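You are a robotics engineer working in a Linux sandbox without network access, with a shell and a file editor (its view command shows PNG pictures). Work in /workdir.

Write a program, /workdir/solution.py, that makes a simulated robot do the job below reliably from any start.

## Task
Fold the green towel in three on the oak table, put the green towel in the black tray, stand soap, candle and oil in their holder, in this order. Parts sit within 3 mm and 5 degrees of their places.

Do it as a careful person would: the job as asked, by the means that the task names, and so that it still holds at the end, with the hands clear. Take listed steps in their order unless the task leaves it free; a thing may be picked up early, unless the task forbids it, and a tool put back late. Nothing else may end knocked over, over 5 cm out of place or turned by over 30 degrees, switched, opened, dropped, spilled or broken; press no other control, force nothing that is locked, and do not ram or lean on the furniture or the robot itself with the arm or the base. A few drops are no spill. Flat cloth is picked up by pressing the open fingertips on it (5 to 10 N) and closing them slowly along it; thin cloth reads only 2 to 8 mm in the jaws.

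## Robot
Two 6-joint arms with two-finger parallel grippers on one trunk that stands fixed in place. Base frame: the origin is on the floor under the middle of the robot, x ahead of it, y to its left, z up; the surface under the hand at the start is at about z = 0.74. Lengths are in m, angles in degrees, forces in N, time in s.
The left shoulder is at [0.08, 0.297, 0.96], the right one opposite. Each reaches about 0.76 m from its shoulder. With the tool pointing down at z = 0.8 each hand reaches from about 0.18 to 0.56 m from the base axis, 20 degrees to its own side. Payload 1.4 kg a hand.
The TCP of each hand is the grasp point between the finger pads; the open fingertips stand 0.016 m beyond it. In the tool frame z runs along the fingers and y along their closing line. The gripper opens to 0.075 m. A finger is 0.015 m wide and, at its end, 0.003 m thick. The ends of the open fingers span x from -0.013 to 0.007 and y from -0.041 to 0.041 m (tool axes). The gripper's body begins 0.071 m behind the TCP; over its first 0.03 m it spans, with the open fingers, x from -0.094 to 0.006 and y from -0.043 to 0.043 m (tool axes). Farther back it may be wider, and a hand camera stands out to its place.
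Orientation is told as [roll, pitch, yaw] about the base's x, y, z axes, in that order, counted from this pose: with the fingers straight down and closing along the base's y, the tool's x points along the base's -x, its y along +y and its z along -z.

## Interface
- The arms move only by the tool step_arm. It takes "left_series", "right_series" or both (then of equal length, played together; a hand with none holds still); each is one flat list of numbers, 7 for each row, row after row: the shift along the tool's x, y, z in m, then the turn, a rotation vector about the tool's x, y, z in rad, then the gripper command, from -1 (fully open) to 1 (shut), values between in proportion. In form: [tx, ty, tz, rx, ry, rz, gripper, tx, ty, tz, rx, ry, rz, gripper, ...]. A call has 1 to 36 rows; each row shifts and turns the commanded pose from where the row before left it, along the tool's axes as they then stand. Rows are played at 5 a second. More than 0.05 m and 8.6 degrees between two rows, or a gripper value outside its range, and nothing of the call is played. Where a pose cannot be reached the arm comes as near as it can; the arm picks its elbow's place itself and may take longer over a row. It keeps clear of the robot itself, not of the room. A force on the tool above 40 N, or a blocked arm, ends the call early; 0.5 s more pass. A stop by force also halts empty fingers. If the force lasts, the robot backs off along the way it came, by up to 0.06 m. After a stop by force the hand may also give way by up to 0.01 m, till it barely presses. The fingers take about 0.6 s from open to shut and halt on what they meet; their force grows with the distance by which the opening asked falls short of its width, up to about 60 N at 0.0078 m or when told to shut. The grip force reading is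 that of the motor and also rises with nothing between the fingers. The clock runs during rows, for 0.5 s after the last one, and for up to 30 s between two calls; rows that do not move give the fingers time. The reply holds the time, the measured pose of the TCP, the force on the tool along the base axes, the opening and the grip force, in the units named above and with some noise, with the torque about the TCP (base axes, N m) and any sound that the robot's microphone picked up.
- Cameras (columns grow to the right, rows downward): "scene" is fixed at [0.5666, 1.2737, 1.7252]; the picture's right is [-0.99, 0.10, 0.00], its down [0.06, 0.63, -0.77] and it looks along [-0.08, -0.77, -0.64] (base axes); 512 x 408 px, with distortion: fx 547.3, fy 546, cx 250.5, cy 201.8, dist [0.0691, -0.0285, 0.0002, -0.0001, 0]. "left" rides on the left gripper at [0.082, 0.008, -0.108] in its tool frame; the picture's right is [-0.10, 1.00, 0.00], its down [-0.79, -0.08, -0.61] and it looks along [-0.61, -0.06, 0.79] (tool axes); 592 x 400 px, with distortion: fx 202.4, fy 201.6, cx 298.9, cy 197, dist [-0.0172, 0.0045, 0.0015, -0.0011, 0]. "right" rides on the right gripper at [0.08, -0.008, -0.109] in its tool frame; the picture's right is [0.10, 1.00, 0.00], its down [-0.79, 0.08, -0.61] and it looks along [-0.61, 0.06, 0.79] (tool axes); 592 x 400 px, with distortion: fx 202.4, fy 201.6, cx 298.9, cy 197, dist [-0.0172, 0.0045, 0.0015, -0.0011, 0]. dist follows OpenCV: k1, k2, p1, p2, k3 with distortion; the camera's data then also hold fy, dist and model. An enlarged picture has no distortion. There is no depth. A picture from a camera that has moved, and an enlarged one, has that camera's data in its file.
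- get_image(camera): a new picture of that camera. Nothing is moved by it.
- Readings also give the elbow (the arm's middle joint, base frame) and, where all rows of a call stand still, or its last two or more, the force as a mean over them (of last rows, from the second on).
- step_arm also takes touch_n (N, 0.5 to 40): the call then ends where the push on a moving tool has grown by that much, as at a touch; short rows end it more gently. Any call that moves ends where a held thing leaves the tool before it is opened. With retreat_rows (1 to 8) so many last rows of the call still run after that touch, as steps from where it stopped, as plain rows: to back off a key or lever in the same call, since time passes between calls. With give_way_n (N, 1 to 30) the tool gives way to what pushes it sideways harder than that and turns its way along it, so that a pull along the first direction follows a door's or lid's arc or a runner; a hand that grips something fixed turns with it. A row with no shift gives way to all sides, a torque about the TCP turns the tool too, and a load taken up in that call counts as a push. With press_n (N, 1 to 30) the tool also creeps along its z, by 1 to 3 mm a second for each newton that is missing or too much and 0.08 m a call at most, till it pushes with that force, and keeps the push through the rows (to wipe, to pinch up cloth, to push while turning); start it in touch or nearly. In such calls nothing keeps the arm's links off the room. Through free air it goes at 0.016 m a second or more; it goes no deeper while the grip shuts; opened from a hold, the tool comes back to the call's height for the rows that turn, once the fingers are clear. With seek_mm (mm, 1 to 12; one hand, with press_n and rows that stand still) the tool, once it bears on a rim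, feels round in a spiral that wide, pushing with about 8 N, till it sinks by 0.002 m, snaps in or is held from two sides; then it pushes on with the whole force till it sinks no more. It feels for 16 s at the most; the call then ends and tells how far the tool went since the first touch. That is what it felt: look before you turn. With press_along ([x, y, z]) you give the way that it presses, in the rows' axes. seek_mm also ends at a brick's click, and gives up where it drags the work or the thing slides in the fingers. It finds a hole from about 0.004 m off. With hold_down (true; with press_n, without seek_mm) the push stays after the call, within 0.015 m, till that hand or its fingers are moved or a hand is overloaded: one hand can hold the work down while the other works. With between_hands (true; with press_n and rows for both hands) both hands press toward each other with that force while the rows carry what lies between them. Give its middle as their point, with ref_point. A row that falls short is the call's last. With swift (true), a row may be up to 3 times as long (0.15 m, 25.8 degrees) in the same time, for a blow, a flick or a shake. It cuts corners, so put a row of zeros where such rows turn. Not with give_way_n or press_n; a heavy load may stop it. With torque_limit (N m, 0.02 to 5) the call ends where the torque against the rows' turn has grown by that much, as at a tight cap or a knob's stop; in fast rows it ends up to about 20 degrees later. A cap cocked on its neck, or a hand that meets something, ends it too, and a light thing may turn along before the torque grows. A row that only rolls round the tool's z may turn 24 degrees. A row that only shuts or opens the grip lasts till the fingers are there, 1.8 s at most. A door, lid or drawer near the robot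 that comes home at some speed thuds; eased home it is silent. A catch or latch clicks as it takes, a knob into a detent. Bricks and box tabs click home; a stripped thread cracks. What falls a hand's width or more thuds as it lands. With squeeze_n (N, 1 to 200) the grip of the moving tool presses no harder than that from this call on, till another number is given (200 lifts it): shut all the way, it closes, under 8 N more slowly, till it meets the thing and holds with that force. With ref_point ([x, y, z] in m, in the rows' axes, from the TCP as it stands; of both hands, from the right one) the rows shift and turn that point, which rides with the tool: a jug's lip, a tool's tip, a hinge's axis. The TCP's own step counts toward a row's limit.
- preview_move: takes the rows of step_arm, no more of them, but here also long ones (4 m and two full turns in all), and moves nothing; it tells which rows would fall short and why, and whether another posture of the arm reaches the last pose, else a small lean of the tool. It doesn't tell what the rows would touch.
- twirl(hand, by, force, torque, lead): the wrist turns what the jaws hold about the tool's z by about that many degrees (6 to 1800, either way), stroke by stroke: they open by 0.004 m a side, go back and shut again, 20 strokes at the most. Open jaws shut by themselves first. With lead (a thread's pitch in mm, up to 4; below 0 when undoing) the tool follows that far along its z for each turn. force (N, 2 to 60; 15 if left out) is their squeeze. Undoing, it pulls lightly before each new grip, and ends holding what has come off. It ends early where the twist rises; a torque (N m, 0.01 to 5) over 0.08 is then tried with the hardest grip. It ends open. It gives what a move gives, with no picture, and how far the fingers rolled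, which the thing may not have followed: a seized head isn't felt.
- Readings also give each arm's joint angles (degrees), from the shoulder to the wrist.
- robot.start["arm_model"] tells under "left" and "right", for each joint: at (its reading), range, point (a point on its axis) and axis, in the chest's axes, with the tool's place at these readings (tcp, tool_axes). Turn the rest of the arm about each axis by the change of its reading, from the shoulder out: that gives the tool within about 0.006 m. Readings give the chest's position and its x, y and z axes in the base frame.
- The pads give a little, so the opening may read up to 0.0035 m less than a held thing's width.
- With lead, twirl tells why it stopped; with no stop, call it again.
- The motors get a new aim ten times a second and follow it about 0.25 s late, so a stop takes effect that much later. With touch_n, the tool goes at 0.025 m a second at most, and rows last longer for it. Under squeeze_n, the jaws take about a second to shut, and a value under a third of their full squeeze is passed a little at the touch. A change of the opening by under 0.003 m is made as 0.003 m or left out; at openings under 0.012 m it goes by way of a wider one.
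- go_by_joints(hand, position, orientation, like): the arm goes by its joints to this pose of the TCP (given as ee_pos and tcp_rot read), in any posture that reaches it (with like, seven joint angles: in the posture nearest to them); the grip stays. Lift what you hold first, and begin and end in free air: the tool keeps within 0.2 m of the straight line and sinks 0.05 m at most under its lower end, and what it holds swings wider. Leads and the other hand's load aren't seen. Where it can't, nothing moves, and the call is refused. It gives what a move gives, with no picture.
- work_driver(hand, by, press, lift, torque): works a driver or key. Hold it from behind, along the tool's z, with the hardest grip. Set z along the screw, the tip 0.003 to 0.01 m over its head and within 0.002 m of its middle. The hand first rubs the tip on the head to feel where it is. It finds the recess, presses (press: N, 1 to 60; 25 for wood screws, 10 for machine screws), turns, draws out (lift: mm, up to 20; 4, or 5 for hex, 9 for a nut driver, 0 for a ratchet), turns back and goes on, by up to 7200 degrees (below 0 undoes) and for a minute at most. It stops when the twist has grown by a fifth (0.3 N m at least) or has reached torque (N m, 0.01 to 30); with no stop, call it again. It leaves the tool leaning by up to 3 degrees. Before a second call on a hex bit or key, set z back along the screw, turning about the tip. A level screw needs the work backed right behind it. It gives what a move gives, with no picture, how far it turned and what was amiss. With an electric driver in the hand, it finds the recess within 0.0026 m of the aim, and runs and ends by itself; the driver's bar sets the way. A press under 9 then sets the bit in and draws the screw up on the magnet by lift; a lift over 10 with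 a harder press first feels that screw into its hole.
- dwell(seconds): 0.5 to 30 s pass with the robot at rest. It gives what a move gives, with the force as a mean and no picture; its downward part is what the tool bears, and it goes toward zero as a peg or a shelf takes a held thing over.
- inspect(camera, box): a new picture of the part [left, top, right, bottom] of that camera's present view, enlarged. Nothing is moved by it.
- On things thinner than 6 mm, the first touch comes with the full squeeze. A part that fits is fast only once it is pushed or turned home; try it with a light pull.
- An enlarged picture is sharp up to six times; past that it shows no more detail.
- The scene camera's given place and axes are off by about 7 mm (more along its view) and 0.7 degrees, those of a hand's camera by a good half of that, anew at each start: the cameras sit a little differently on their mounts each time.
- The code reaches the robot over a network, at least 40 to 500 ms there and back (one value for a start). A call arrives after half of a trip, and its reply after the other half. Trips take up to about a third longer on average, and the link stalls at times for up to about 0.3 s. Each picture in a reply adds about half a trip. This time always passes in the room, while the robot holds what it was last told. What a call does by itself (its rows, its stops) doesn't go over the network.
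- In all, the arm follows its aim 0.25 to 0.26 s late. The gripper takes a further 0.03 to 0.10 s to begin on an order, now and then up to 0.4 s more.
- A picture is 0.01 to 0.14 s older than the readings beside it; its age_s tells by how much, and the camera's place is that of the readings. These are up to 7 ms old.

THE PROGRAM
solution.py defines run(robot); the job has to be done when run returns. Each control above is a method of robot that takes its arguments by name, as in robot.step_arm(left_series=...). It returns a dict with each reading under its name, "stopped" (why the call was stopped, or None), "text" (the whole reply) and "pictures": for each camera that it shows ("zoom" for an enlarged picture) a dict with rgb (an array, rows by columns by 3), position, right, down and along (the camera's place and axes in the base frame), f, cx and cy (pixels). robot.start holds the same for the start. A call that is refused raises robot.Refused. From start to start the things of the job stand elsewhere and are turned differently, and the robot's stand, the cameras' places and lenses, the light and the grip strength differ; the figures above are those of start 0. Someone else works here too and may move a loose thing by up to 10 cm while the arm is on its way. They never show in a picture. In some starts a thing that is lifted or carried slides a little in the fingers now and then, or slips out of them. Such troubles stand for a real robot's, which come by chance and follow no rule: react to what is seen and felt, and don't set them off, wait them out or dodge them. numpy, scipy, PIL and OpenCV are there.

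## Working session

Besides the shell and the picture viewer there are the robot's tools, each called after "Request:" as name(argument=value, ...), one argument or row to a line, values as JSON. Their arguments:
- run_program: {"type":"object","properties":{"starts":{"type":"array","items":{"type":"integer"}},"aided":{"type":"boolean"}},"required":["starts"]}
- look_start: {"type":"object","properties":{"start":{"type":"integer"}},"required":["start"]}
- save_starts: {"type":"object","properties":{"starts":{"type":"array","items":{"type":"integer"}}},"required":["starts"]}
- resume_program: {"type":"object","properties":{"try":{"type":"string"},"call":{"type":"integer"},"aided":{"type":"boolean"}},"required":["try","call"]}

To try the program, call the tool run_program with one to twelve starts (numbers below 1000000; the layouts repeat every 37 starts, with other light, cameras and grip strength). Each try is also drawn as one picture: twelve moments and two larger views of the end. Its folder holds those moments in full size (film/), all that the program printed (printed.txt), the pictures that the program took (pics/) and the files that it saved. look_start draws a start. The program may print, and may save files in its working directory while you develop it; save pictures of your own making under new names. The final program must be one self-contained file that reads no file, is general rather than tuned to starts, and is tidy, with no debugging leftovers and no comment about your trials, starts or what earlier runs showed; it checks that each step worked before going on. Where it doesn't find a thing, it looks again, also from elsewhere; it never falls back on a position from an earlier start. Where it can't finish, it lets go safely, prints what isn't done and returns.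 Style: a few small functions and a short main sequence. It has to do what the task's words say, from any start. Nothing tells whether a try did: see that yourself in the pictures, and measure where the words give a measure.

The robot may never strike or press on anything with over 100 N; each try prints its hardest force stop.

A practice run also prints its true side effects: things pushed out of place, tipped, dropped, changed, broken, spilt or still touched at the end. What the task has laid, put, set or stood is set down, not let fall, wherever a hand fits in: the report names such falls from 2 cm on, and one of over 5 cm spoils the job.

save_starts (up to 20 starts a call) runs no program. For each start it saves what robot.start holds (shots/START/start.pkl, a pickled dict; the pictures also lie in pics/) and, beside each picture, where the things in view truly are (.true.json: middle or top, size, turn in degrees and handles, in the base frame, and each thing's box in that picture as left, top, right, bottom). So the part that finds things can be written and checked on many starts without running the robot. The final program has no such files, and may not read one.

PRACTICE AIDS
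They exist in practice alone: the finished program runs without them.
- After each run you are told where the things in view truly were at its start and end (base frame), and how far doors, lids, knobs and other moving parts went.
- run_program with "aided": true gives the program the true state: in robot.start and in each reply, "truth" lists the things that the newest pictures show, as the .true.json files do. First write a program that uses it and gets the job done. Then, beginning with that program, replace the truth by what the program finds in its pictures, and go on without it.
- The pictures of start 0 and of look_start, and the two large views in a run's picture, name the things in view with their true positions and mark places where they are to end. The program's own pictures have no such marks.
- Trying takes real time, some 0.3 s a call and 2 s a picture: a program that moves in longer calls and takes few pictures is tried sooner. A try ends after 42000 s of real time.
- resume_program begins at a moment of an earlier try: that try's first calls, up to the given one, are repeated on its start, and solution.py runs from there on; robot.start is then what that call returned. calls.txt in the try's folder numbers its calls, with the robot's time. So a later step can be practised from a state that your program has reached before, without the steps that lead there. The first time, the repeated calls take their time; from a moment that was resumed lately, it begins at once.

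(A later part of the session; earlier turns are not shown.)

View /workdir/tmp/a.png

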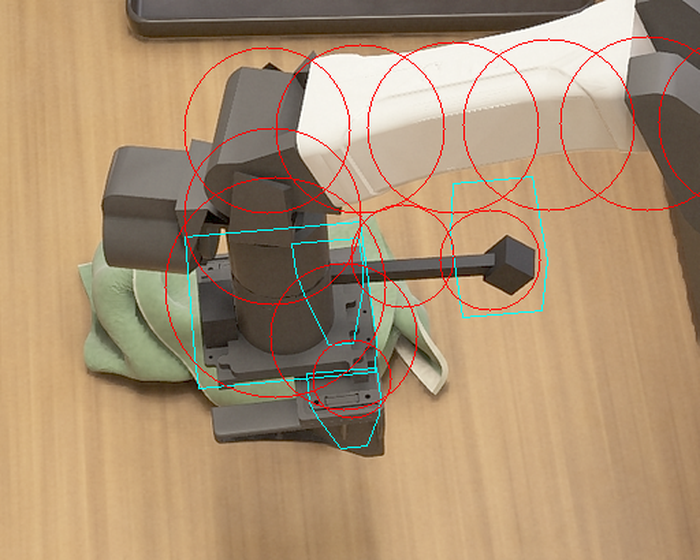

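```bash
cd /workdir && wc -l dev/*.py && cat dev/build.sh && cat dev/p0_core.py dev/p1_arm.py
```

```text
   102 dev/base.py
    46 dev/calib_data.py
    42 dev/calib_fit.py
   114 dev/dbg.py
    36 dev/e1.py
   105 dev/exp.py
    16 dev/lay.py
    15 dev/msheet.py
    36 dev/off.py
   274 dev/p0_core.py
   223 dev/p1_arm.py
   175 dev/p2_things.py
   128 dev/p3_calib.py
   110 dev/p4_cell.py
   233 dev/p5_towel.py
    36 dev/p6_lane.py
    88 dev/p7_fold.py
   125 dev/p8_items.py
    15 dev/sheet.py
    14 dev/show.py
    29 dev/stats.py
    14 dev/stats2.py
    13 dev/t1.py
     9 dev/t10.py
     8 dev/t11.py
    10 dev/t12.py
    13 dev/t13.py
     5 dev/t14.py
     5 dev/t15.py
    21 dev/t16.py
    10 dev/t17.py
    23 dev/t18.py
    21 dev/t2.py
     7 dev/t3.py
    30 dev/t4.py
    56 dev/t5.py
    46 dev/t6.py
    44 dev/t7.py
    21 dev/t8.py
    22 dev/t9.py
    19 dev/x1.py
    57 dev/x2.py
    70 dev/x3.py
    77 dev/x4.py
    14 dev/x5.py
    45 dev/x6.py
    27 dev/x7.py
  2649 total
#!/bin/bash
cd /workdir; cat dev/p[0-9]_*.py dev/dbg.py dev/$1.py > solution.py; python -m py_compile solution.py
"""Fold the towel in three, lay it in the tray, then stand soap, candle and oil in their holder."""
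from collections import namedtuple
from functools import cached_property, lru_cache
from itertools import chain, product

import cv2
import numpy as np
from scipy import ndimage, optimize
from scipy.spatial import ConvexHull
from scipy.spatial.transform import Rotation

TABLE = 0.74
TABLE_SIZE = (0.69, 1.18)
TRAY_SIZE = (0.359, 0.229)
TRAY_FLOOR, TRAY_RIM = TABLE + 0.005, TABLE + 0.022
UP = np.array([0.0, 0.0, 1.0])
DOWN = np.diag([-1.0, 1.0, -1.0])
rad = np.radians


class Failed(Exception):
    """A step did not work."""


# ---------------------------------------------------------------- geometry

def norm(v):
    return float(np.linalg.norm(v))


def unit(v):
    return np.asarray(v, float) / max(norm(v), 1e-12)


def heading(angle):
    return np.array([np.cos(angle), np.sin(angle), 0.0])


def azimuth(v):
    return float(np.arctan2(v[1], v[0]))


def wrap(angle, period=2 * np.pi):
    return (angle + period / 2) % period - period / 2


def at(point, z):
    return np.array([point[0], point[1], z], float)


def turn(vector):
    return cv2.Rodrigues(np.array(vector, float))[0]


def turn_between(a, b):
    return Rotation.from_matrix(a[:3, :3].T @ b[:3, :3]).as_rotvec()


def pose(p, R=np.eye(3)):
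    T = np.eye(4)
    T[:3, :3], T[:3, 3] = R, p
    return T


def motion(x):
    """The pose given by a shift and a rotation vector."""
    return pose(x[:3], turn(x[3:6]))


def upright(p, yaw):
    return pose(p, turn(yaw * UP))


def inverse(T):
    return pose(-T[:3, :3].T @ T[:3, 3], T[:3, :3].T)


def shifted(T, by):
    return pose(T[:3, 3] + by, T[:3, :3])


def blend(a, b, share):
    return pose(a[:3, 3] + share * (b[:3, 3] - a[:3, 3]), a[:3, :3] @ turn(share * turn_between(a, b)))


def apply(T, points):
    return np.asarray(points, float) @ T[:3, :3].T + T[:3, 3]


def tool(yaw, tilt=0.0, toward=None):
    """Tool axes: fingers down, turned by yaw, then leaning by tilt so that they point toward an azimuth."""
    toward = yaw if toward is None else toward
    return turn(tilt * heading(toward - np.pi / 2)) @ turn(yaw * UP) @ DOWN


def outside(T, size, points):
    """Signed distance in the plane from a rectangle to points; below zero inside it."""
    d = np.abs(apply(inverse(T), points)[..., :2]) - np.array(size[:2]) / 2
    return np.linalg.norm(np.maximum(d, 0), axis=-1) + np.minimum(d.max(-1), 0)


def ring(radius, z, centre=(0, 0), count=32):
    a = np.linspace(0, 2 * np.pi, count, endpoint=False)
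    return np.column_stack([centre[0] + radius * np.cos(a), centre[1] + radius * np.sin(a), np.full(count, z)])


def rectangle(size, z=0.0, centre=(0, 0)):
    return np.array([[centre[0] + a * size[0] / 2, centre[1] + b * size[1] / 2, z]
                     for a, b in ((1, 1), (-1, 1), (-1, -1), (1, -1))])


def along_loop(loop, step):
    """Points spread along a closed polygon, and its direction at each."""
    points, ways = [], []
    for a, b in zip(loop, np.roll(loop, -1, 0)):
        count = max(1, round(norm(b - a) / step))
        points += [a + (b - a) * (i + 0.5) / count for i in range(count)]
        ways += [unit(b - a)] * count
    return np.array(points), np.array(ways)


# ---------------------------------------------------------------- kinematics

UPPER_ARM, FOREARM, WRIST_DROP = 0.264, 0.25224, 0.074
WRIST = np.array([-0.044, 0.0, -0.1663])
FOREARM_KINK = rad(13.76)


def joints_for(shoulder, T, offsets=0.0):
    """Joint angles for a tool pose, and the degrees left to the nearest limit (below zero: out of reach)."""
    w = apply(T, WRIST) - shoulder
    swing = azimuth(w)
    M = turn(-swing * UP) @ T[:3, :3]
    pitch = np.arctan2(-M[0, 2], -M[2, 2])
    r = np.hypot(w[0], w[1]) - 0.02 + WRIST_DROP * np.sin(pitch)
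    h = w[2] + WRIST_DROP * np.cos(pitch)
    c = (r * r + h * h - UPPER_ARM ** 2 - FOREARM ** 2) / (2 * UPPER_ARM * FOREARM)
    bend = np.arccos(np.clip(c, -1, 1))
    lift = np.arctan2(r, h) - np.arctan2(FOREARM * np.sin(bend), UPPER_ARM + FOREARM * np.cos(bend))
    q = np.array([swing, lift, bend, wrap(np.pi + pitch - lift - bend - FOREARM_KINK),
                  np.arcsin(np.clip(M[1, 2], -1, 1)), np.arctan2(-M[1, 0], M[1, 1])])
    degrees = np.degrees(q - offsets)
    slack = min((degrees - [-140, -60, 12, -88, -88, -118]).min(), ([140, 118, 146, 88, 88, 118] - degrees).min())
    return q, slack - 100 * max(abs(c) - 1, 0)


def pose_for(shoulder, q):
    pitch = q[1] + q[2] + q[3] + FOREARM_KINK - np.pi
    r = 0.02 + UPPER_ARM * np.sin(q[1]) + FOREARM * np.sin(q[1] + q[2]) - WRIST_DROP * np.sin(pitch)
    h = UPPER_ARM * np.cos(q[1]) + FOREARM * np.cos(q[1] + q[2]) - WRIST_DROP * np.cos(pitch)
    R = turn(q[0] * UP) @ turn([0, pitch, 0]) @ turn([q[4], 0, 0]) @ turn(q[5] * UP) @ DOWN
    return pose(shoulder + r * heading(q[0]) + h * UP - R @ WRIST, R)


# ---------------------------------------------------------------- pictures

WOOD = np.array([1.0, 0.72, 0.42])


def pose_of_picture(picture):
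    axes = np.column_stack([picture[key] for key in ("right", "down", "along")])
    return pose(picture["position"], Rotation.from_matrix(axes).as_matrix())


class View:
    """A picture with its camera model and the colour classes of its pixels."""

    def __init__(self, picture, gains=1.0):
        self.rgb = (picture["rgb"] * (np.ones(3) * gains / 255)).astype(np.float32)
        self.size = np.array(self.rgb.shape[1::-1])
        self.stated = self.T = pose_of_picture(picture)
        self.f = np.array([picture["f"], picture.get("fy", picture["f"])], float)
        self.c = np.array([picture["cx"], picture["cy"]], float)
        self.dist = np.array(picture.get("dist", np.zeros(5)), float)
        self.hidden = np.zeros(self.rgb.shape[:2], bool)

    def pixels(self, points, T=None):
        local = apply(inverse(self.T if T is None else T), points)
        x, y = np.moveaxis(local[..., :2] / np.maximum(local[..., 2:], 1e-3), -1, 0)
        k1, k2, p1, p2, k3 = self.dist
        r2 = np.minimum(x * x + y * y, 4.0)
        gain = 1 + r2 * (k1 + r2 * (k2 + r2 * k3))
        near = r2 < 4.0
        u = x * gain + near * (2 * p1 * x * y + p2 * (r2 + 2 * x * x))
        v = y * gain + near * (2 * p2 * x * y + p1 * (r2 + 2 * y * y))
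        return np.stack([u, v], -1) * self.f + self.c

    def rays(self, pixels):
        plain = (np.asarray(pixels, float) - self.c) / self.f
        flat = cv2.undistortPoints(plain.reshape(-1, 1, 2), np.eye(3), self.dist).reshape(plain.shape)
        return np.concatenate([flat, np.ones_like(flat[..., :1])], -1) @ self.T[:3, :3].T

    def on_plane(self, pixels, z=TABLE):
        rays = self.rays(pixels)
        return self.T[:3, 3] + rays * (z - self.T[2, 3]) / np.minimum(rays[..., 2:], -1e-3)

    def shows(self, pixels, border=0):
        return np.all((pixels >= border) & (pixels <= self.size - 1 - border), axis=-1)

    def scale(self, point):
        """Pixels per metre at a point."""
        return self.f[0] / max(apply(inverse(self.T), point)[2], 0.02)

    def cover(self, points, border=0):
        """The pixels covered by the convex hull of some points, with a border so many pixels wide."""
        image = np.zeros(self.size[::-1], np.uint8)
        loop = cv2.convexHull(np.clip(self.pixels(points), -1e4, 1e4).round().astype(np.int32))
        cv2.fillConvexPoly(image, loop, 1)
        cv2.polylines(image, [loop], True, 1, int(np.clip(2 * border, 1, 250)))
        return image > 0

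    @cached_property
    def smooth(self):
        return cv2.split(cv2.GaussianBlur(self.rgb, (0, 0), 0.7))

    @cached_property
    def hsv(self):
        return cv2.split(cv2.cvtColor(cv2.merge(self.smooth), cv2.COLOR_RGB2HSV))

    def mask(self, colour):
        h, s, v = self.hsv
        return {"wood": lambda: (h > 26) & (h < 40) & (s > 0.49) & (s < 0.75) & (v > 0.3),
                "stone": lambda: (h > 15) & (h < 55) & (s < 0.44) & (v > 0.45),
                "black": lambda: (v < 0.2) | ((s < 0.4) & (v < 0.62) & ((h < 50) | (s < 0.15))),
                "towel": lambda: (h > 38) & (h < 170) & (np.log(cv2.merge(self.smooth) + 0.02) @ [-0.62, 1, -0.38] > 0.06),
                "hem": lambda: (h > 20) & (h < 70) & (s > 0.1) & (s < 0.46) & (v > 0.3),
                "soap": lambda: (h > 265) & (h < 358) & (s > 0.12) & (s < 0.55) & (v > 0.2),
                "candle": lambda: ((h < 21) | (h > 355)) & (s > 0.58) & (v > 0.25),
                "oil": lambda: (h > 205) & (h < 262) & (s > 0.35) & (v > 0.12)}[colour]()

    def contrast(self, name):
        """An image in which the named thing is brighter than what lies round it; the own hand is left out."""
        r, g, b = self.smooth
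        image = {"table": lambda: r - b, "tray": lambda: b - r, "holder": lambda: b,
                 "soap": lambda: np.clip(3 * (b - g) / (r + g + b + 0.1), -0.15, 0.12),
                 "candle": lambda: np.clip((r - 1.5 * g) / (r + g + 0.1), -0.03, 0.2),
                 "oil": lambda: np.clip((b - 0.42 * r) / (r + b + 0.04), -1, 0.4)}[name]()
        return np.where(self.hidden, np.nan, image)


def sample(image, pixels):
    """Values of an image at pixels, zero outside of it."""
    pixels = np.clip(pixels, -1e4, 1e4).astype(np.float32)
    grid = pixels if pixels.ndim == 3 else pixels[None]
    values = cv2.remap(np.asarray(image, np.float32), grid, None, cv2.INTER_LINEAR)
    return values if pixels.ndim == 3 else values[0]


def plan_grid(T, half, step):
    """A square grid of points in the x-y plane of a pose; columns run along its x."""
    line = np.arange(-round(half / step), round(half / step) + 1) * step
    x, y = np.meshgrid(line, line)
    return apply(T, np.stack([x, y, 0 * x], -1))


def white_balance(picture):
    """Gains that give the oak its usual colour in this camera."""
    view = View(picture)
    colours = sample(view.rgb, view.pixels(plan_grid(pose([0.53, -0.1, TABLE]), 0.25, 0.005))).reshape(-1, 3)
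    oak = colours[(colours[:, 0] > 1.5 * colours[:, 2]) & (colours[:, 0] > 1.15 * colours[:, 1]) & (colours[:, 0] > 0.3)]
    return WOOD / np.median(oak / oak[:, :1], axis=0) if len(oak) > 50 else np.ones(3)


def blobs(mask, least):
    """Pixel lists of a mask's connected parts, the largest first."""
    count, labels, stats, _ = cv2.connectedComponentsWithStats(mask.astype(np.uint8))
    order = sorted(range(1, count), key=lambda i: -stats[i, cv2.CC_STAT_AREA])
    return [np.argwhere(labels == i)[:, ::-1].astype(float) for i in order if stats[i, cv2.CC_STAT_AREA] >= least]


def hull_middle(pixels):
    """Centre and area of the convex hull of some pixels."""
    m = cv2.moments(cv2.convexHull((pixels - pixels[0]).astype(np.float32)))
    return pixels[0] + np.array([m["m10"], m["m01"]]) / max(m["m00"], 1e-9), m["m00"]


# ---------------------------------------------------------------- cameras and arms

TIP, WIDEST = 0.016, 0.075
CAMERA_PLACE = np.array([0.081, 0.0, -0.109])
USUAL_SAG = rad([0.3, 0.25, 0.6, 0.3])


class Camera:
    """Takes pictures and gives them their calibrated pose."""

    def __init__(self, robot, name, leeway):
        self.robot, self.name = robot, name
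        self.leeway, self.errors = leeway, np.zeros(len(leeway))
        self.first = pose_of_picture(robot.start["pictures"][name])
        self.gains = white_balance(robot.start["pictures"][name])

    def look(self):
        return self.view_of(self.robot.get_image(camera=self.name)["pictures"][self.name])

    def zoom(self, view, points):
        """An enlarged picture of the part of the present view that holds some points."""
        pixels = np.clip(view.pixels(points), 0, view.size - 1)
        half = (view.size - 1) / 2 * np.clip((np.ptp(pixels, axis=0) / view.size).max(), 1 / 6, 1)
        middle = np.clip((pixels.min(0) + pixels.max(0)) / 2, half, view.size - 1 - half)
        reply = self.robot.inspect(camera=self.name, box=[int(v) for v in np.r_[middle - half, middle + half]])
        return self.view_of(reply["pictures"]["zoom"], view)

    def view_of(self, picture, whole=None):
        view = View(picture, self.gains)
        view.source, view.lens = self, (whole or view).stated
        view.T = self.camera_pose(view)
        return view


class SceneCamera(Camera):
    def __init__(self, robot):
        super().__init__(robot, "scene", np.r_[0.007, 0.007, 0.012, rad([0.7, 0.7, 0.7, 1.5])])

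    def camera_pose(self, view):
        return upright(0, self.errors[6]) @ self.first @ motion(self.errors) @ inverse(self.first) @ view.stated


def gravity_loads(q):
    """How hard gravity turns the four joints that carry the hand, each on a scale of about one."""
    pitch = q[1] + q[2] + q[3] + FOREARM_KINK - np.pi
    hand = -0.8 * np.sin(pitch) - 0.1 * np.cos(pitch)
    fore = np.sin(q[1] + q[2]) + 0.35 * hand
    return np.array([np.sin(q[1]) + 0.6 * fore, fore, hand, -np.sin(q[4]) * np.cos(pitch)])


def hand_parts(width):
    """The two fingers and the body of the gripper, as corners of convex shapes in the tool frame."""
    finger = np.array([[x, width / 2 + y, z] for z, xs, thick in (
        (TIP, (-0.011, 0.005), 0.003), (-0.04, (-0.025, 0.011), 0.017), (-0.064, (-0.03, 0.011), 0.021))
        for x in xs for y in (0, thick)])
    return finger, finger * [1, -1, 1], np.array(list(product((-0.094, 0.01), (-0.043, 0.043), (-0.067, -0.1))))


CAMERA_BODY = np.array(list(product((0.062, 0.108), (-0.03, 0.03), (-0.097, -0.145))))


@lru_cache(None)
def hand_faces(width):
    return [ConvexHull(part).equations for part in hand_parts(width) + (CAMERA_BODY,)]


def clearance(T, width, points):
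    """How far a hand with this opening keeps from some points."""
    local = apply(inverse(T), points)
    return min((local @ faces[:, :3].T + faces[:, 3]).max(1).min(initial=1.0) for faces in hand_faces(round(width, 3)))


def lowest_point(T):
    return apply(T, np.vstack(hand_parts(WIDEST) + (CAMERA_BODY,)))[:, 2].min()


class Arm(Camera):
    """An arm with its hand camera. Its errors are those of the joints, their sag, the camera and the shoulder."""

    def __init__(self, robot, name):
        super().__init__(robot, name, np.r_[rad([1.0] * 3 + [2.0] * 3), rad([0.3] * 4), [0.005] * 3, rad([0.4] * 3),
                                            [0.002] * 3, rad([0.4, 0.9, 0.3])])
        self.side = 1 if name == "left" else -1
        self.shoulder = np.array([0.06, 0.3 * self.side, 0.96])
        self.opening = WIDEST
        self.take(robot.start)
        self.mount = inverse(self.read) @ self.first

    def take(self, reply):
        axes = Rotation.from_euler("xyz", reply[self.name + "_tcp_rot"], degrees=True).as_matrix() @ DOWN
        self.read = pose(reply[self.name + "_ee_pos"], axes)
        self.width = reply[self.name + "_grip_width"]

    def slip(self, q):
        return self.errors[:6] + np.r_[0, (USUAL_SAG + self.errors[6:10]) * gravity_loads(q), 0]

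    def stand(self):
        return pose(self.shoulder) @ motion(self.errors[16:]) @ pose(-self.shoulder)

    def to_true(self, read):
        q = joints_for(self.shoulder, read)[0]
        return self.stand() @ pose_for(self.shoulder, q + self.slip(q))

    def to_read(self, T):
        q = joints_for(self.shoulder, inverse(self.stand()) @ T)[0]
        return pose_for(self.shoulder, q - self.slip(q))

    @property
    def T(self):
        return self.to_true(self.read)

    @property
    def tip(self):
        return apply(self.T, TIP * UP)

    def hand_pose(self, view):
        return self.to_true(view.lens @ inverse(self.mount))

    def camera_pose(self, view):
        on_mount = pose(CAMERA_PLACE) @ motion(self.errors[10:16]) @ pose(-CAMERA_PLACE) @ self.mount
        return self.hand_pose(view) @ on_mount @ inverse(view.lens) @ view.stated

    def view_of(self, picture, whole=None):
        view = super().view_of(picture, whole)
        view.hand = self.hand_pose(view)
        view.hidden = np.any([view.cover(apply(view.hand, part), view.f[0] / 60) for part in hand_parts(self.width)], 0)
        return view

    def slack(self, T):
        return joints_for(self.shoulder, T, self.errors[:6])[1]

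    def bearing(self, point):
        return azimuth(point - self.shoulder)

    def balls(self, T):
        """Balls (x, y, z, radius) that enclose the arm in a pose."""
        q = joints_for(self.shoulder, T)[0]
        out = heading(q[0])
        elbow = self.shoulder + (0.02 + UPPER_ARM * np.sin(q[1])) * out + UPPER_ARM * np.cos(q[1]) * UP
        wrist = elbow + FOREARM * (np.sin(q[1] + q[2]) * out + np.cos(q[1] + q[2]) * UP)
        links = np.vstack([np.linspace(self.shoulder, elbow, 5), np.linspace(elbow, wrist, 6)[1:]])
        hand = apply(T, [WRIST, [-0.044, 0, -0.1], [-0.005, 0, -0.045], [0, 0, 0], [0.03, 0, -0.12], CAMERA_PLACE])
        return np.column_stack([np.vstack([links, hand]), [0.045] * 10 + [0.05, 0.065, 0.045, 0.025, 0.03, 0.03]])

    def leaning(self, point, yaw=None, least=0, slack=8):
        """The pose with the fingertips at a point, leaning outward no more than it must; None out of reach."""
        toward = self.bearing(point)
        for tilt in rad(np.arange(least, 125, 2.0)):
            T = pose(point, tool(toward if yaw is None else yaw, tilt, toward)) @ pose(-TIP * UP)
            if self.slack(T) >= slack:
                return T
        return None

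    def raised(self, T, height):
        """A pose lifted till the whole hand is above a height, leaning outward where the reach asks for it."""
        axis, least = heading(self.bearing(T[:3, 3]) - np.pi / 2), min(self.slack(T), 6)
        leant = [pose(T[:3, 3], turn(lean * axis) @ T[:3, :3]) for lean in rad(range(0, 60, 3))]
        lifted = (shifted(U, max(height - lowest_point(U), 0) * UP) for U in leant)
        return next((U for U in lifted if self.slack(U) >= least - 0.01), shifted(T, max(height - lowest_point(T), 0) * UP))

    def parked(self):
        return self.leaning(self.shoulder + 0.25 * heading(self.side * rad(100)) + 0.05 * UP, least=16)

    def arc(self, T, start=None):
        """Poses on the way to a pose on which all joints turn evenly."""
        a, b = (joints_for(self.shoulder, end)[0] for end in (self.T if start is None else start, T))
        return [pose_for(self.shoulder, q) for q in np.linspace(a, b, 13)[1:]]


def gap_between(a, b):
    return float((np.linalg.norm(a[:, None, :3] - b[:, :3], axis=-1) - a[:, None, 3] - b[:, 3]).min())


# ---------------------------------------------------------------- motion

def play(rows, **options):
    """Play rows of (pose as read, opening) for one arm or both; returns why it stopped early, or None."""
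    last = {arm: arm.read for arm in rows}
    for first in range(0, len(next(iter(rows.values()))), 36):
        series = {arm: [] for arm in rows}
        for arm in rows:
            for T, arm.opening in rows[arm][first:first + 36]:
                series[arm] += [*apply(inverse(last[arm]), T[:3, 3]), *turn_between(last[arm], T),
                                np.clip(1 - 2 * arm.opening / WIDEST, -1, 1)]
                last[arm] = T
        reply = arm.robot.step_arm(**{a.name + "_series": [float(v) for v in series[a]] for a in rows}, **options)
        for arm in rows:
            arm.take(reply)
        if reply["stopped"]:
            return reply["stopped"]
    return None


def move(paths, step=0.04, rest=0, **options):
    """Take one arm, or both in step, through lists of true poses, by rows no longer than step."""
    stations = {arm: [arm.read] + [arm.to_read(T) for T in path] for arm, path in paths.items()}
    lengths = np.max([[max(norm(b[:3, 3] - a[:3, 3]) / step, norm(turn_between(a, b)) / min(0.14, 5 * step), 1e-6)
                       for a, b in zip(poses, poses[1:])] for poses in stations.values()], axis=0)
    marks = np.r_[0, np.cumsum(lengths)]
    places = np.interp(np.linspace(0, marks[-1], int(marks[-1]) + 2)[1:], marks, np.arange(len(marks)))
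    legs = [(min(int(place), len(lengths) - 1), place) for place in np.r_[places, [places[-1]] * rest]]
    stopped = play({arm: [(blend(poses[i], poses[i + 1], place - i), arm.opening) for i, place in legs]
                    for arm, poses in stations.items()}, **options)
    if stopped:
        raise Failed("a move was stopped: " + stopped)
    for arm, poses in stations.items():
        if norm(arm.read[:3, 3] - poses[-1][:3, 3]) > 0.03:
            raise Failed(f"the {arm.name} hand did not get where it was sent")


def settle(arm, T, within=0.001):
    """Go straight to a nearby pose, and make up for what the soft joints fall short by."""
    for _ in range(4):
        move({arm: [T]}, step=0.02, rest=1)
        if norm(arm.T[:3, 3] - T[:3, 3]) < within:
            return


def set_jaws(arms, opening, rows=4, **options):
    return play({arm: [(arm.read, value) for value in np.linspace(min(arm.width, WIDEST), opening, rows + 1)[1:]]
                 for arm in arms}, **options)
```

```bash
cd /workdir && cat dev/p2_things.py dev/p3_calib.py dev/p4_cell.py
```

```text
# ---------------------------------------------------------------- rigid things

HOLDER_SIZE, PLATE = (0.128, 0.109), 0.015
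ITEMS = ("soap", "candle", "oil")
SEATS = {"soap": (0.0, 0.0354), "candle": (-0.0282, -0.0208), "oil": (0.033, -0.0206)}
RIMS = [along_loop(rectangle((0.0655, 0.0235), PLATE + 0.011, SEATS["soap"]), 0.005)[0],
        ring(0.0257, PLATE + 0.011, SEATS["candle"]), ring(0.019, PLATE + 0.014, SEATS["oil"])]


class Thing:
    """A rigid thing: the corners of its convex shape, and the pose of the middle of its foot."""

    def __init__(self, name, shape, size):
        self.name, self.shape, self.size = name, np.vstack(shape), size
        self.T = None

    @property
    def middle(self):
        return apply(self.T, self.size[2] / 2 * UP)

    @property
    def points(self):
        return apply(self.T, self.shape)

    @cached_property
    def own_skin(self):
        loop = self.shape[cv2.convexHull(self.shape[:, :2].astype(np.float32), returnPoints=False)[:, 0]] * [1, 1, 0]
        points = along_loop(loop, 0.008)[0]
        return np.vstack([points + z * UP for z in np.arange(self.size[2], 0, -0.015)] + [points / 2 + self.size[2] * UP])

    @property
    def skin(self):
        """Points all over its surface."""
        return apply(self.T, self.own_skin)

    def outline(self, view, T=None):
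        """The corners of the shape that form its outline in a view."""
        pixels = view.pixels(apply(self.T if T is None else T, self.shape)).astype(np.float32)
        return self.shape[cv2.convexHull(pixels, returnPoints=False)[:, 0]]

    def blot(self, view, T=None):
        """Centre and area of its outline in a view."""
        return hull_middle(view.pixels(apply(self.T if T is None else T, self.shape)))


def rounded(size, radius, z):
    corners = ring(radius, z, count=20) @ turn(np.pi / 20 * UP).T
    return corners + np.sign(corners) * [size[0] / 2 - radius, size[1] / 2 - radius, 0]


def box(size, edge):
    inner = np.array(size[:2]) - 2 * edge
    return [rectangle(inner, 0), rectangle(inner, size[2])] + [
        rectangle(inner + grown, z) for z in (edge, size[2] - edge) for grown in ((2 * edge, 0), (0, 2 * edge))]


def new_things():
    return {thing.name: thing for thing in (
        Thing("table", [rectangle(TABLE_SIZE)], TABLE_SIZE + (0.0,)),
        Thing("tray", [rounded(TRAY_SIZE, 0.012, z) for z in (0.002, 0.018)], TRAY_SIZE + (0.022,)),
        Thing("holder", [rectangle(HOLDER_SIZE, PLATE)], HOLDER_SIZE + (0.03,)),
        Thing("soap", box((0.0595, 0.0178, 0.06), 0.002), (0.06, 0.018, 0.06)),
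        Thing("candle", [ring(0.0227, 0.001), ring(0.0227, 0.053), ring(0.021, 0.055)], (0.046, 0.046, 0.055)),
        Thing("oil", [ring(0.0165, 0), ring(0.0165, 0.058), ring(0.011, 0.084)], (0.033, 0.033, 0.084)))}


def edge_matches(thing, view, reach):
    """Points on a thing's outline, and for each the nearby edge of the picture: pixel, normal and strength."""
    points, ways = along_loop(thing.outline(view), max(thing.size) / 25)
    pixels = view.pixels(apply(thing.T, points))
    ahead = view.pixels(apply(thing.T, points + 1e-3 * ways)) - pixels
    normals = np.column_stack([ahead[:, 1], -ahead[:, 0]]) / (np.linalg.norm(ahead, axis=1, keepdims=True) + 1e-9)
    span = np.clip(reach * view.scale(thing.middle), 2, 60)
    offsets = np.arange(-span - 1, span + 1.01, 0.5)
    lines = pixels[:, None] + offsets[:, None] * normals[:, None]
    values = sample(view.contrast(thing.name), lines)
    drop = np.nan_to_num(values[:, :-4] - values[:, 4:]) * (view.shows(lines, 1) & np.isfinite(values)).all(1)[:, None]
    best = np.argmax(drop * (1 - 0.5 * (offsets[2:-2] / span) ** 2), axis=1)
    peak = np.maximum(drop, 0) ** 2 * (np.abs(np.arange(drop.shape[1]) - best[:, None]) <= 3)
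    found = pixels + normals * ((peak @ offsets[2:-2]) / (peak.sum(1) + 1e-12))[:, None]
    return points, found, normals, np.clip(drop[np.arange(len(best)), best] / 0.06, 0, 1)


def refine(thing, views, reaches, leeway=(0.05, 0.05, 0, 0, 0, 0.5)):
    """Fit a thing's pose to the edges in some views; returns the share of its outline that matches."""
    scales = [view.scale(thing.middle) for view in views]
    start, x = thing.T, np.zeros(6)
    for reach in reaches:
        matches = [edge_matches(thing, view, reach) for view in views]
        strength = np.concatenate([match[3] for match in matches])

        def gaps(x):
            T = start @ motion(x * leeway)
            return np.concatenate([((view.pixels(apply(T, points)) - found) * normals).sum(1) / max(reach * scale / 4, 0.5)
                                   for view, scale, (points, found, normals, _) in zip(views, scales, matches)])

        x = optimize.least_squares(lambda x: np.r_[gaps(x) * strength, x], x, loss="cauchy", max_nfev=12).x
        thing.T = start @ motion(x * leeway)
    return float(np.mean((np.abs(gaps(x)) < 2) * strength))


def best_rectangle(view, thing, filling, yaws, step, allowed=None):
    """Score and pose of the rectangle with the clearest edges, among those that a mask fills well."""
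    image, best = view.contrast(thing.name), (-np.inf, None)
    a, b = (round(side / 2 / step) for side in thing.size[:2])
    for yaw in yaws:
        grid = plan_grid(upright([0.5, -0.1, TABLE + thing.shape[:, 2].max()], yaw), 0.8 + a * step, step)
        pixels = view.pixels(grid)
        values = np.where(view.shows(pixels), sample(image, pixels), np.nan)
        score = cv2.blur(sample(filling, pixels), (2 * a + 1, 2 * b + 1))
        for axis, half, length in ((1, a, (1, 2 * b + 1)), (0, b, (2 * a + 1, 1))):
            rise = np.nan_to_num(np.roll(values, -1, axis) - np.roll(values, 1, axis))
            rise = cv2.blur(np.clip(rise / 0.12, -1, 1), length)
            score += (np.roll(rise, half, axis) - np.roll(rise, -half, axis)) / 4
        if allowed is not None:
            score[~allowed(grid)] = -np.inf
        cell = np.unravel_index(np.argmax(score), score.shape)
        best = max(best, (score[cell], upright(at(grid[cell], TABLE), yaw)), key=lambda entry: entry[0])
    return best


def brass_share(view, T):
    """How well the parts of the holder that differ from its stone agree with its rims in this pose."""
    walls = np.zeros(view.size[::-1], np.uint8)
    for rim, share in product(RIMS, np.linspace(0, 1, 8)):
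        loop = view.pixels(apply(T, rim - share * (rim[0, 2] - PLATE) * UP))
        cv2.polylines(walls, [loop.round().astype(np.int32)], True, 1, max(1, round(0.002 * view.scale(T[:3, 3]))))
    plate = view.cover(apply(T, rectangle(np.array(HOLDER_SIZE) - 0.01, PLATE))) & ~view.hidden
    if not walls[plate].any():
        return 0.0
    colour = view.hsv[1][plate]
    return float(np.nan_to_num(np.corrcoef(walls[plate], np.abs(colour - np.median(colour)))[0, 1]))


def overlap(a, b):
    return (a & b).sum() / max((a | b).sum(), 1)


def spot_item(item, view, table):
    """Set an item's pose from the best patch of its colour on the table; returns whether there is one."""
    mask = view.mask(item.name) & ~view.hidden
    for pixels in blobs(mask, 4):
        middle = view.on_plane(pixels.mean(0), TABLE + item.size[2] / 2)
        area = len(pixels) / view.scale(middle) ** 2
        if outside(table.T, TABLE_SIZE, middle) < 0 and (0.00003 if item.name == "oil" else 0.0005) < area < 0.008:
            item.T = max((upright(at(middle, TABLE), yaw) for yaw in rad(range(0, 180 if item.name == "soap" else 1, 10))),
                         key=lambda T: overlap(view.cover(apply(T, item.shape)), mask))
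            return True
    return False


def spot_flat(thing, view, table):
    """Set the pose of the tray or the holder from its rectangle on the table; returns whether it shows."""
    colour, step = {"tray": ("black", 0.01), "holder": ("stone", 0.005)}[thing.name]
    score, T = best_rectangle(view, thing, view.mask(colour) * 0.6, rad(np.arange(-90, 90, 6)), step,
                              lambda grid: outside(table.T, TABLE_SIZE, grid) < -0.04)
    if score > 0.55:
        thing.T = T
    return score > 0.55


def sharpen(thing, view):
    """Fit a thing that is roughly known to a close view; returns the share of its outline that matches."""
    if thing.name == "tray":
        return refine(thing, [view], (0.04, 0.02, 0.012))
    if thing.name in ITEMS:
        return refine(thing, [view], (0.03, 0.015, 0.007, 0.003))
    start, tries = thing.T, []
    for quarter in range(4):
        thing.T = start @ upright(0, quarter * np.pi / 2)
        tries.append((refine(thing, [view], (0.015, 0.007, 0.004)), thing.T))
    share, thing.T = max(tries, key=lambda entry: 0.3 * entry[0] + brass_share(view, entry[1]))
    return share


# ---------------------------------------------------------------- calibration

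FINGERTIPS = np.array([[0.004, -0.0397, TIP], [0.004, 0.0397, TIP]])


def colour_blot(thing, view):
    """Middle of the patch of a thing's colour near where it is expected, if that shows whole; else None."""
    expected, area = thing.blot(view)
    spoilt = ndimage.binary_dilation(view.hidden, border_value=1)
    for pixels in blobs(view.mask(thing.name), max(0.5 * area, 25)):
        middle, size = hull_middle(pixels)
        if norm(middle - expected) < 0.05 * view.scale(thing.middle) + 0.12 * view.f[0] and 0.6 < size / area < 1.4:
            return None if spoilt[tuple(pixels.astype(int).T[::-1])].any() else middle
    return None


def adjust(views, things, errors_in, trust=1.0):
    """Fit the calibration of the views' cameras and the things' places so that errors_in(view) gets small."""
    sources = list(dict.fromkeys(view.source for view in views))
    places = [thing.T for thing in things]
    leeway = np.concatenate([source.leeway for source in sources] + [[0.03, 0.03, 0.2]] * len(things))

    def errors(x, chosen=views):
        values = x * leeway
        for source in sources:
            source.errors, values = np.split(values, [len(source.leeway)])
        for thing, T, (dx, dy, yaw) in zip(things, places, values.reshape(-1, 3)):
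            thing.T = T @ upright([dx, dy, 0], yaw)
        for view in chosen:
            view.T = view.source.camera_pose(view)
        return np.concatenate([errors_in(view) for view in chosen])

    x = np.concatenate([source.errors / source.leeway for source in sources] + [np.zeros(3 * len(things))])
    for softness in (8, 3, 1, 1):
        now = errors(x)
        slopes = np.column_stack([(errors(x + 0.01 * step) - now) / 0.01 for step in np.eye(len(x))])
        change = np.zeros(len(x))
        for _ in range(6):
            weighed = trust * slopes.T / (1 + ((now + slopes @ change) / softness) ** 2)
            change = np.linalg.solve(weighed @ slopes + np.eye(len(x)), -weighed @ now - x)
        x += change
    return errors(x)


def fingertip_pixels(views):
    """Where the two open fingertips show in a hand's camera: the ends of what stays dark in all its views."""
    found = []
    for expected in views[0].pixels(apply(views[0].hand, FINGERTIPS)):
        window = expected + np.stack(np.meshgrid(*[np.arange(-16, 16.1, 0.25)] * 2), -1)
        light = np.percentile([sample(view.rgb[..., 0], window) for view in views], 80, axis=0)
        finger = blobs(light <= np.percentile(light, [5, 70]).mean(), 1)[0]
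        found.append(expected - 16 + finger[finger[:, 1] < finger[:, 1].min() + 6].mean(0) / 4)
    return np.array(found)


def calibrate(views, things):
    """Calibrate arms and cameras from views of resting things: by patches of colour first, then by edges."""
    marks = [things[name] for name in ("soap", "candle")]
    blots = {view: [(thing, colour_blot(thing, view)) for thing in marks] for view in views}
    tours = {view.source: [v for v in views if v.source is view.source] for view in views if isinstance(view.source, Arm)}
    tips = {tour[0]: fingertip_pixels(tour) for tour in tours.values()}

    def tip_errors(view):
        return (view.pixels(apply(view.source.hand_pose(view), FINGERTIPS)) - tips[view]).ravel() if view in tips else []

    def blot_errors(view):
        return np.r_[tip_errors(view), np.ravel([(thing.blot(view)[0] - middle) / (0.003 * view.f[0])
                                                 for thing, middle in blots[view] if middle is not None])]

    def edge_errors(view):
        return np.concatenate([np.tile(tip_errors(view), 10)] + [
            ((view.pixels(apply(thing.T, points)) - found) * normals).sum(1)[strength > 0.9]
            / (0.002 * view.f[0] + 0.1 * reach * view.scale(thing.middle))
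            for thing, points, found, normals, strength in matches[view]])

    adjust(views, marks, blot_errors)
    marks += [things[name] for name in ("tray", "holder")]
    for reach in (0.03, 0.012, 0.005):
        matches = {view: [(thing, *edge_matches(thing, view, reach)) for thing in marks] for view in views}
        errors = adjust(views, marks, edge_errors, trust=0.1)
    return float(np.median(np.abs(errors)))


def in_clear_view(arm, T, points):
    """Which points the hand's camera would see beyond the fingers in a tool pose."""
    local = apply(inverse(T @ arm.mount), points)
    x, y = (local[:, :2] / np.maximum(local[:, 2:], 1e-3)).T
    return (np.abs(x) < 1.25) & (y > -0.85) & (y < -0.2 + 0.45 * np.maximum(np.abs(x) - 0.3, 0))


def looking_at(point, place, yaw):
    """The tool pose at a place from which the hand's camera has a point in its clear view."""
    axes = tool(yaw)
    for _ in range(3):
        now, wanted = axes @ unit([-0.2, 0, 1]), unit(point - place - axes @ CAMERA_PLACE)
        axes = turn(np.cross(now, wanted)) @ axes
    return pose(place, axes)


def roomy(arm, T, table):
    """Whether a hand that looks about in this pose keeps well away from all things, the robot and the wall."""
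    hand = arm.balls(T)[10:]
    return (arm.slack(T) > 8 and (hand[:, 2] - hand[:, 3]).min() > 0.87 and (hand[:, 0] - hand[:, 3]).min() > 0.16
            and arm.side * T[1, 3] > -0.15 and apply(inverse(table.T), hand[:, :3])[:, 0].max() < 0.24)


def tour_poses(arm, things, count=10):
    """Widely differing poses over the table from which the hand's camera sees many of the marks."""
    random, choices = np.random.default_rng(0), []
    marks = np.array([things[name].middle for name in ("soap", "candle", "holder", "tray")])
    for _ in range(2500):
        place = random.uniform([0.22, -0.15, 0.91], [0.62, 0.5, 1.12]) * [1, arm.side, 1]
        T = looking_at(random.dirichlet([0.7] * 4) @ marks, place, arm.bearing(place) + random.uniform(-1.9, 1.9))
        seen = in_clear_view(arm, T, marks)
        if T[2, 2] < -0.4 and seen[:2].any() and roomy(arm, T, things["table"]):
            choices.append((min(seen.sum(), 3), joints_for(arm.shoulder, T)[0]))
    if len(choices) < count:
        raise Failed(f"the {arm.name} hand's camera cannot see enough of the things")
    choices = [q for _, q in sorted(choices, key=lambda entry: -entry[0])[:max(100, len(choices) // 2)]]
    scaled = np.array(choices) * [1.5, 1, 1, 1, 1.5, 0.7]
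    chosen, order = [0], [joints_for(arm.shoulder, arm.T)[0]]
    while len(chosen) < count:
        chosen.append(int(np.linalg.norm(scaled[:, None] - scaled[chosen], axis=-1).min(1).argmax()))
    while chosen:
        order.append(choices[chosen.pop(int(np.argmin([np.abs(choices[i] - order[-1]).max() for i in chosen])))])
    return [pose_for(arm.shoulder, q) for q in order[1:]]


# ---------------------------------------------------------------- the work place

CLEAR = TABLE + 0.13


class Cell:
    """The robot and what it knows of the things on the table."""

    def __init__(self, robot):
        self.robot = robot
        self.left, self.right = self.arms = Arm(robot, "left"), Arm(robot, "right")
        self.scene = SceneCamera(robot)
        self.things = new_things()
        self.table, self.tray, self.holder = (self.things[name] for name in ("table", "tray", "holder"))

    def other(self, arm):
        return self.right if arm is self.left else self.left

    def obstacles(self, *left_out):
        return np.vstack([thing.skin for thing in self.things.values() if thing not in left_out + (self.table,)])


def way_to(arm, T):
    """Poses that lead up from the table, across above all things, and down to a pose."""
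    start = arm.raised(arm.T, CLEAR)
    return [start] + [arm.raised(station, CLEAR) for station in arm.arc(arm.raised(T, CLEAR), start)] + [T]


def travel(goals, rest=0):
    move({arm: way_to(arm, T) for arm, T in goals.items()}, step=0.045, rest=rest)


def park(*arms):
    goals = {arm: arm.parked() for arm in arms if norm(arm.T[:3, 3] - arm.parked()[:3, 3]) > 0.03}
    if goals:
        travel(goals)


def surroundings(thing, border):
    return apply(thing.T, np.vstack([ring(norm(thing.size[:2]) / 2 + border, z, count=8) for z in (0, thing.size[2])]))


def spot(cell, thing, view):
    return (spot_item if thing.name in ITEMS else spot_flat)(thing, view, cell.table)


def scene_views(cell, view):
    """The scene camera's view and enlarged parts of it that cover the table, each with the whole view."""
    yield view, view
    for y, x in product((0.4, 0.05, -0.35), (-0.17, 0.17)):
        yield cell.scene.zoom(view, apply(cell.table.T, rectangle((0.42, 0.46), 0.03, (x, y)))), view


def hand_views(cell):
    """Views of the table from the hands' cameras, one arm at a time; the other has to be parked."""
    for arm in cell.arms:
        for y, x in product((0.3, 0.0, -0.3), (-0.15, 0.15)):
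            target = apply(cell.table.T, [x, y * arm.side, 0])
            place = np.clip(at(target, 1.0) * [1, arm.side, 1], [0.3, -0.1, 0], [0.45, 0.5, 2]) * [1, arm.side, 1]
            T = looking_at(target, place, arm.bearing(place))
            if roomy(arm, T, cell.table):
                travel({arm: T}, rest=1)
                yield (arm.look(),) * 2
        park(arm)


def find(cell, thing, views):
    """Look for a thing in one view after another; returns a close view of it."""
    for part, whole in views:
        if spot(cell, thing, part):
            close = whole.source.zoom(whole, surroundings(thing, 0.04))
            if sharpen(thing, close) > 0.45:
                return close
    raise Failed(f"the {thing.name} is not to be seen")


def survey(cell, names=("tray", "holder") + ITEMS):
    """Find the table and the named things, with the arms out of the way; returns the views that show them."""
    park(*cell.arms)
    views = [cell.scene.look()]
    cell.table.T = best_rectangle(views[0], cell.table, views[0].mask("wood") * 0.5, rad(np.arange(-60, 61, 2)), 0.012)[1]
    refine(cell.table, views, (0.03, 0.015, 0.008))
    for name in names:
        views.append(find(cell, cell.things[name], chain(scene_views(cell, views[0]), hand_views(cell))))
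        if views[-1].source is not cell.scene:
            park(*cell.arms)
    return views


def get_bearings(cell):
    """Find all things, and calibrate the arms and cameras on them while none of them moves."""
    marks = [cell.things[name] for name in ("tray", "holder", "soap", "candle")]
    for _ in range(3):
        views = survey(cell)
        for arm in cell.arms:
            for T in tour_poses(arm, cell.things):
                travel({arm: T}, rest=1)
                views.append(arm.look())
            park(arm)
        misfit = calibrate(views, cell.things)
        before = [mark.middle for mark in marks]
        survey(cell)
        log("misfit", misfit, [round(1000 * norm(mark.middle - place)) for mark, place in zip(marks, before)])
        if misfit < 0.7 and all(norm(mark.middle - place) < 0.012 for mark, place in zip(marks, before)):
            return
        for camera in (*cell.arms, cell.scene):
            camera.errors = 0 * camera.errors
    raise Failed("the cameras could not be calibrated")
```

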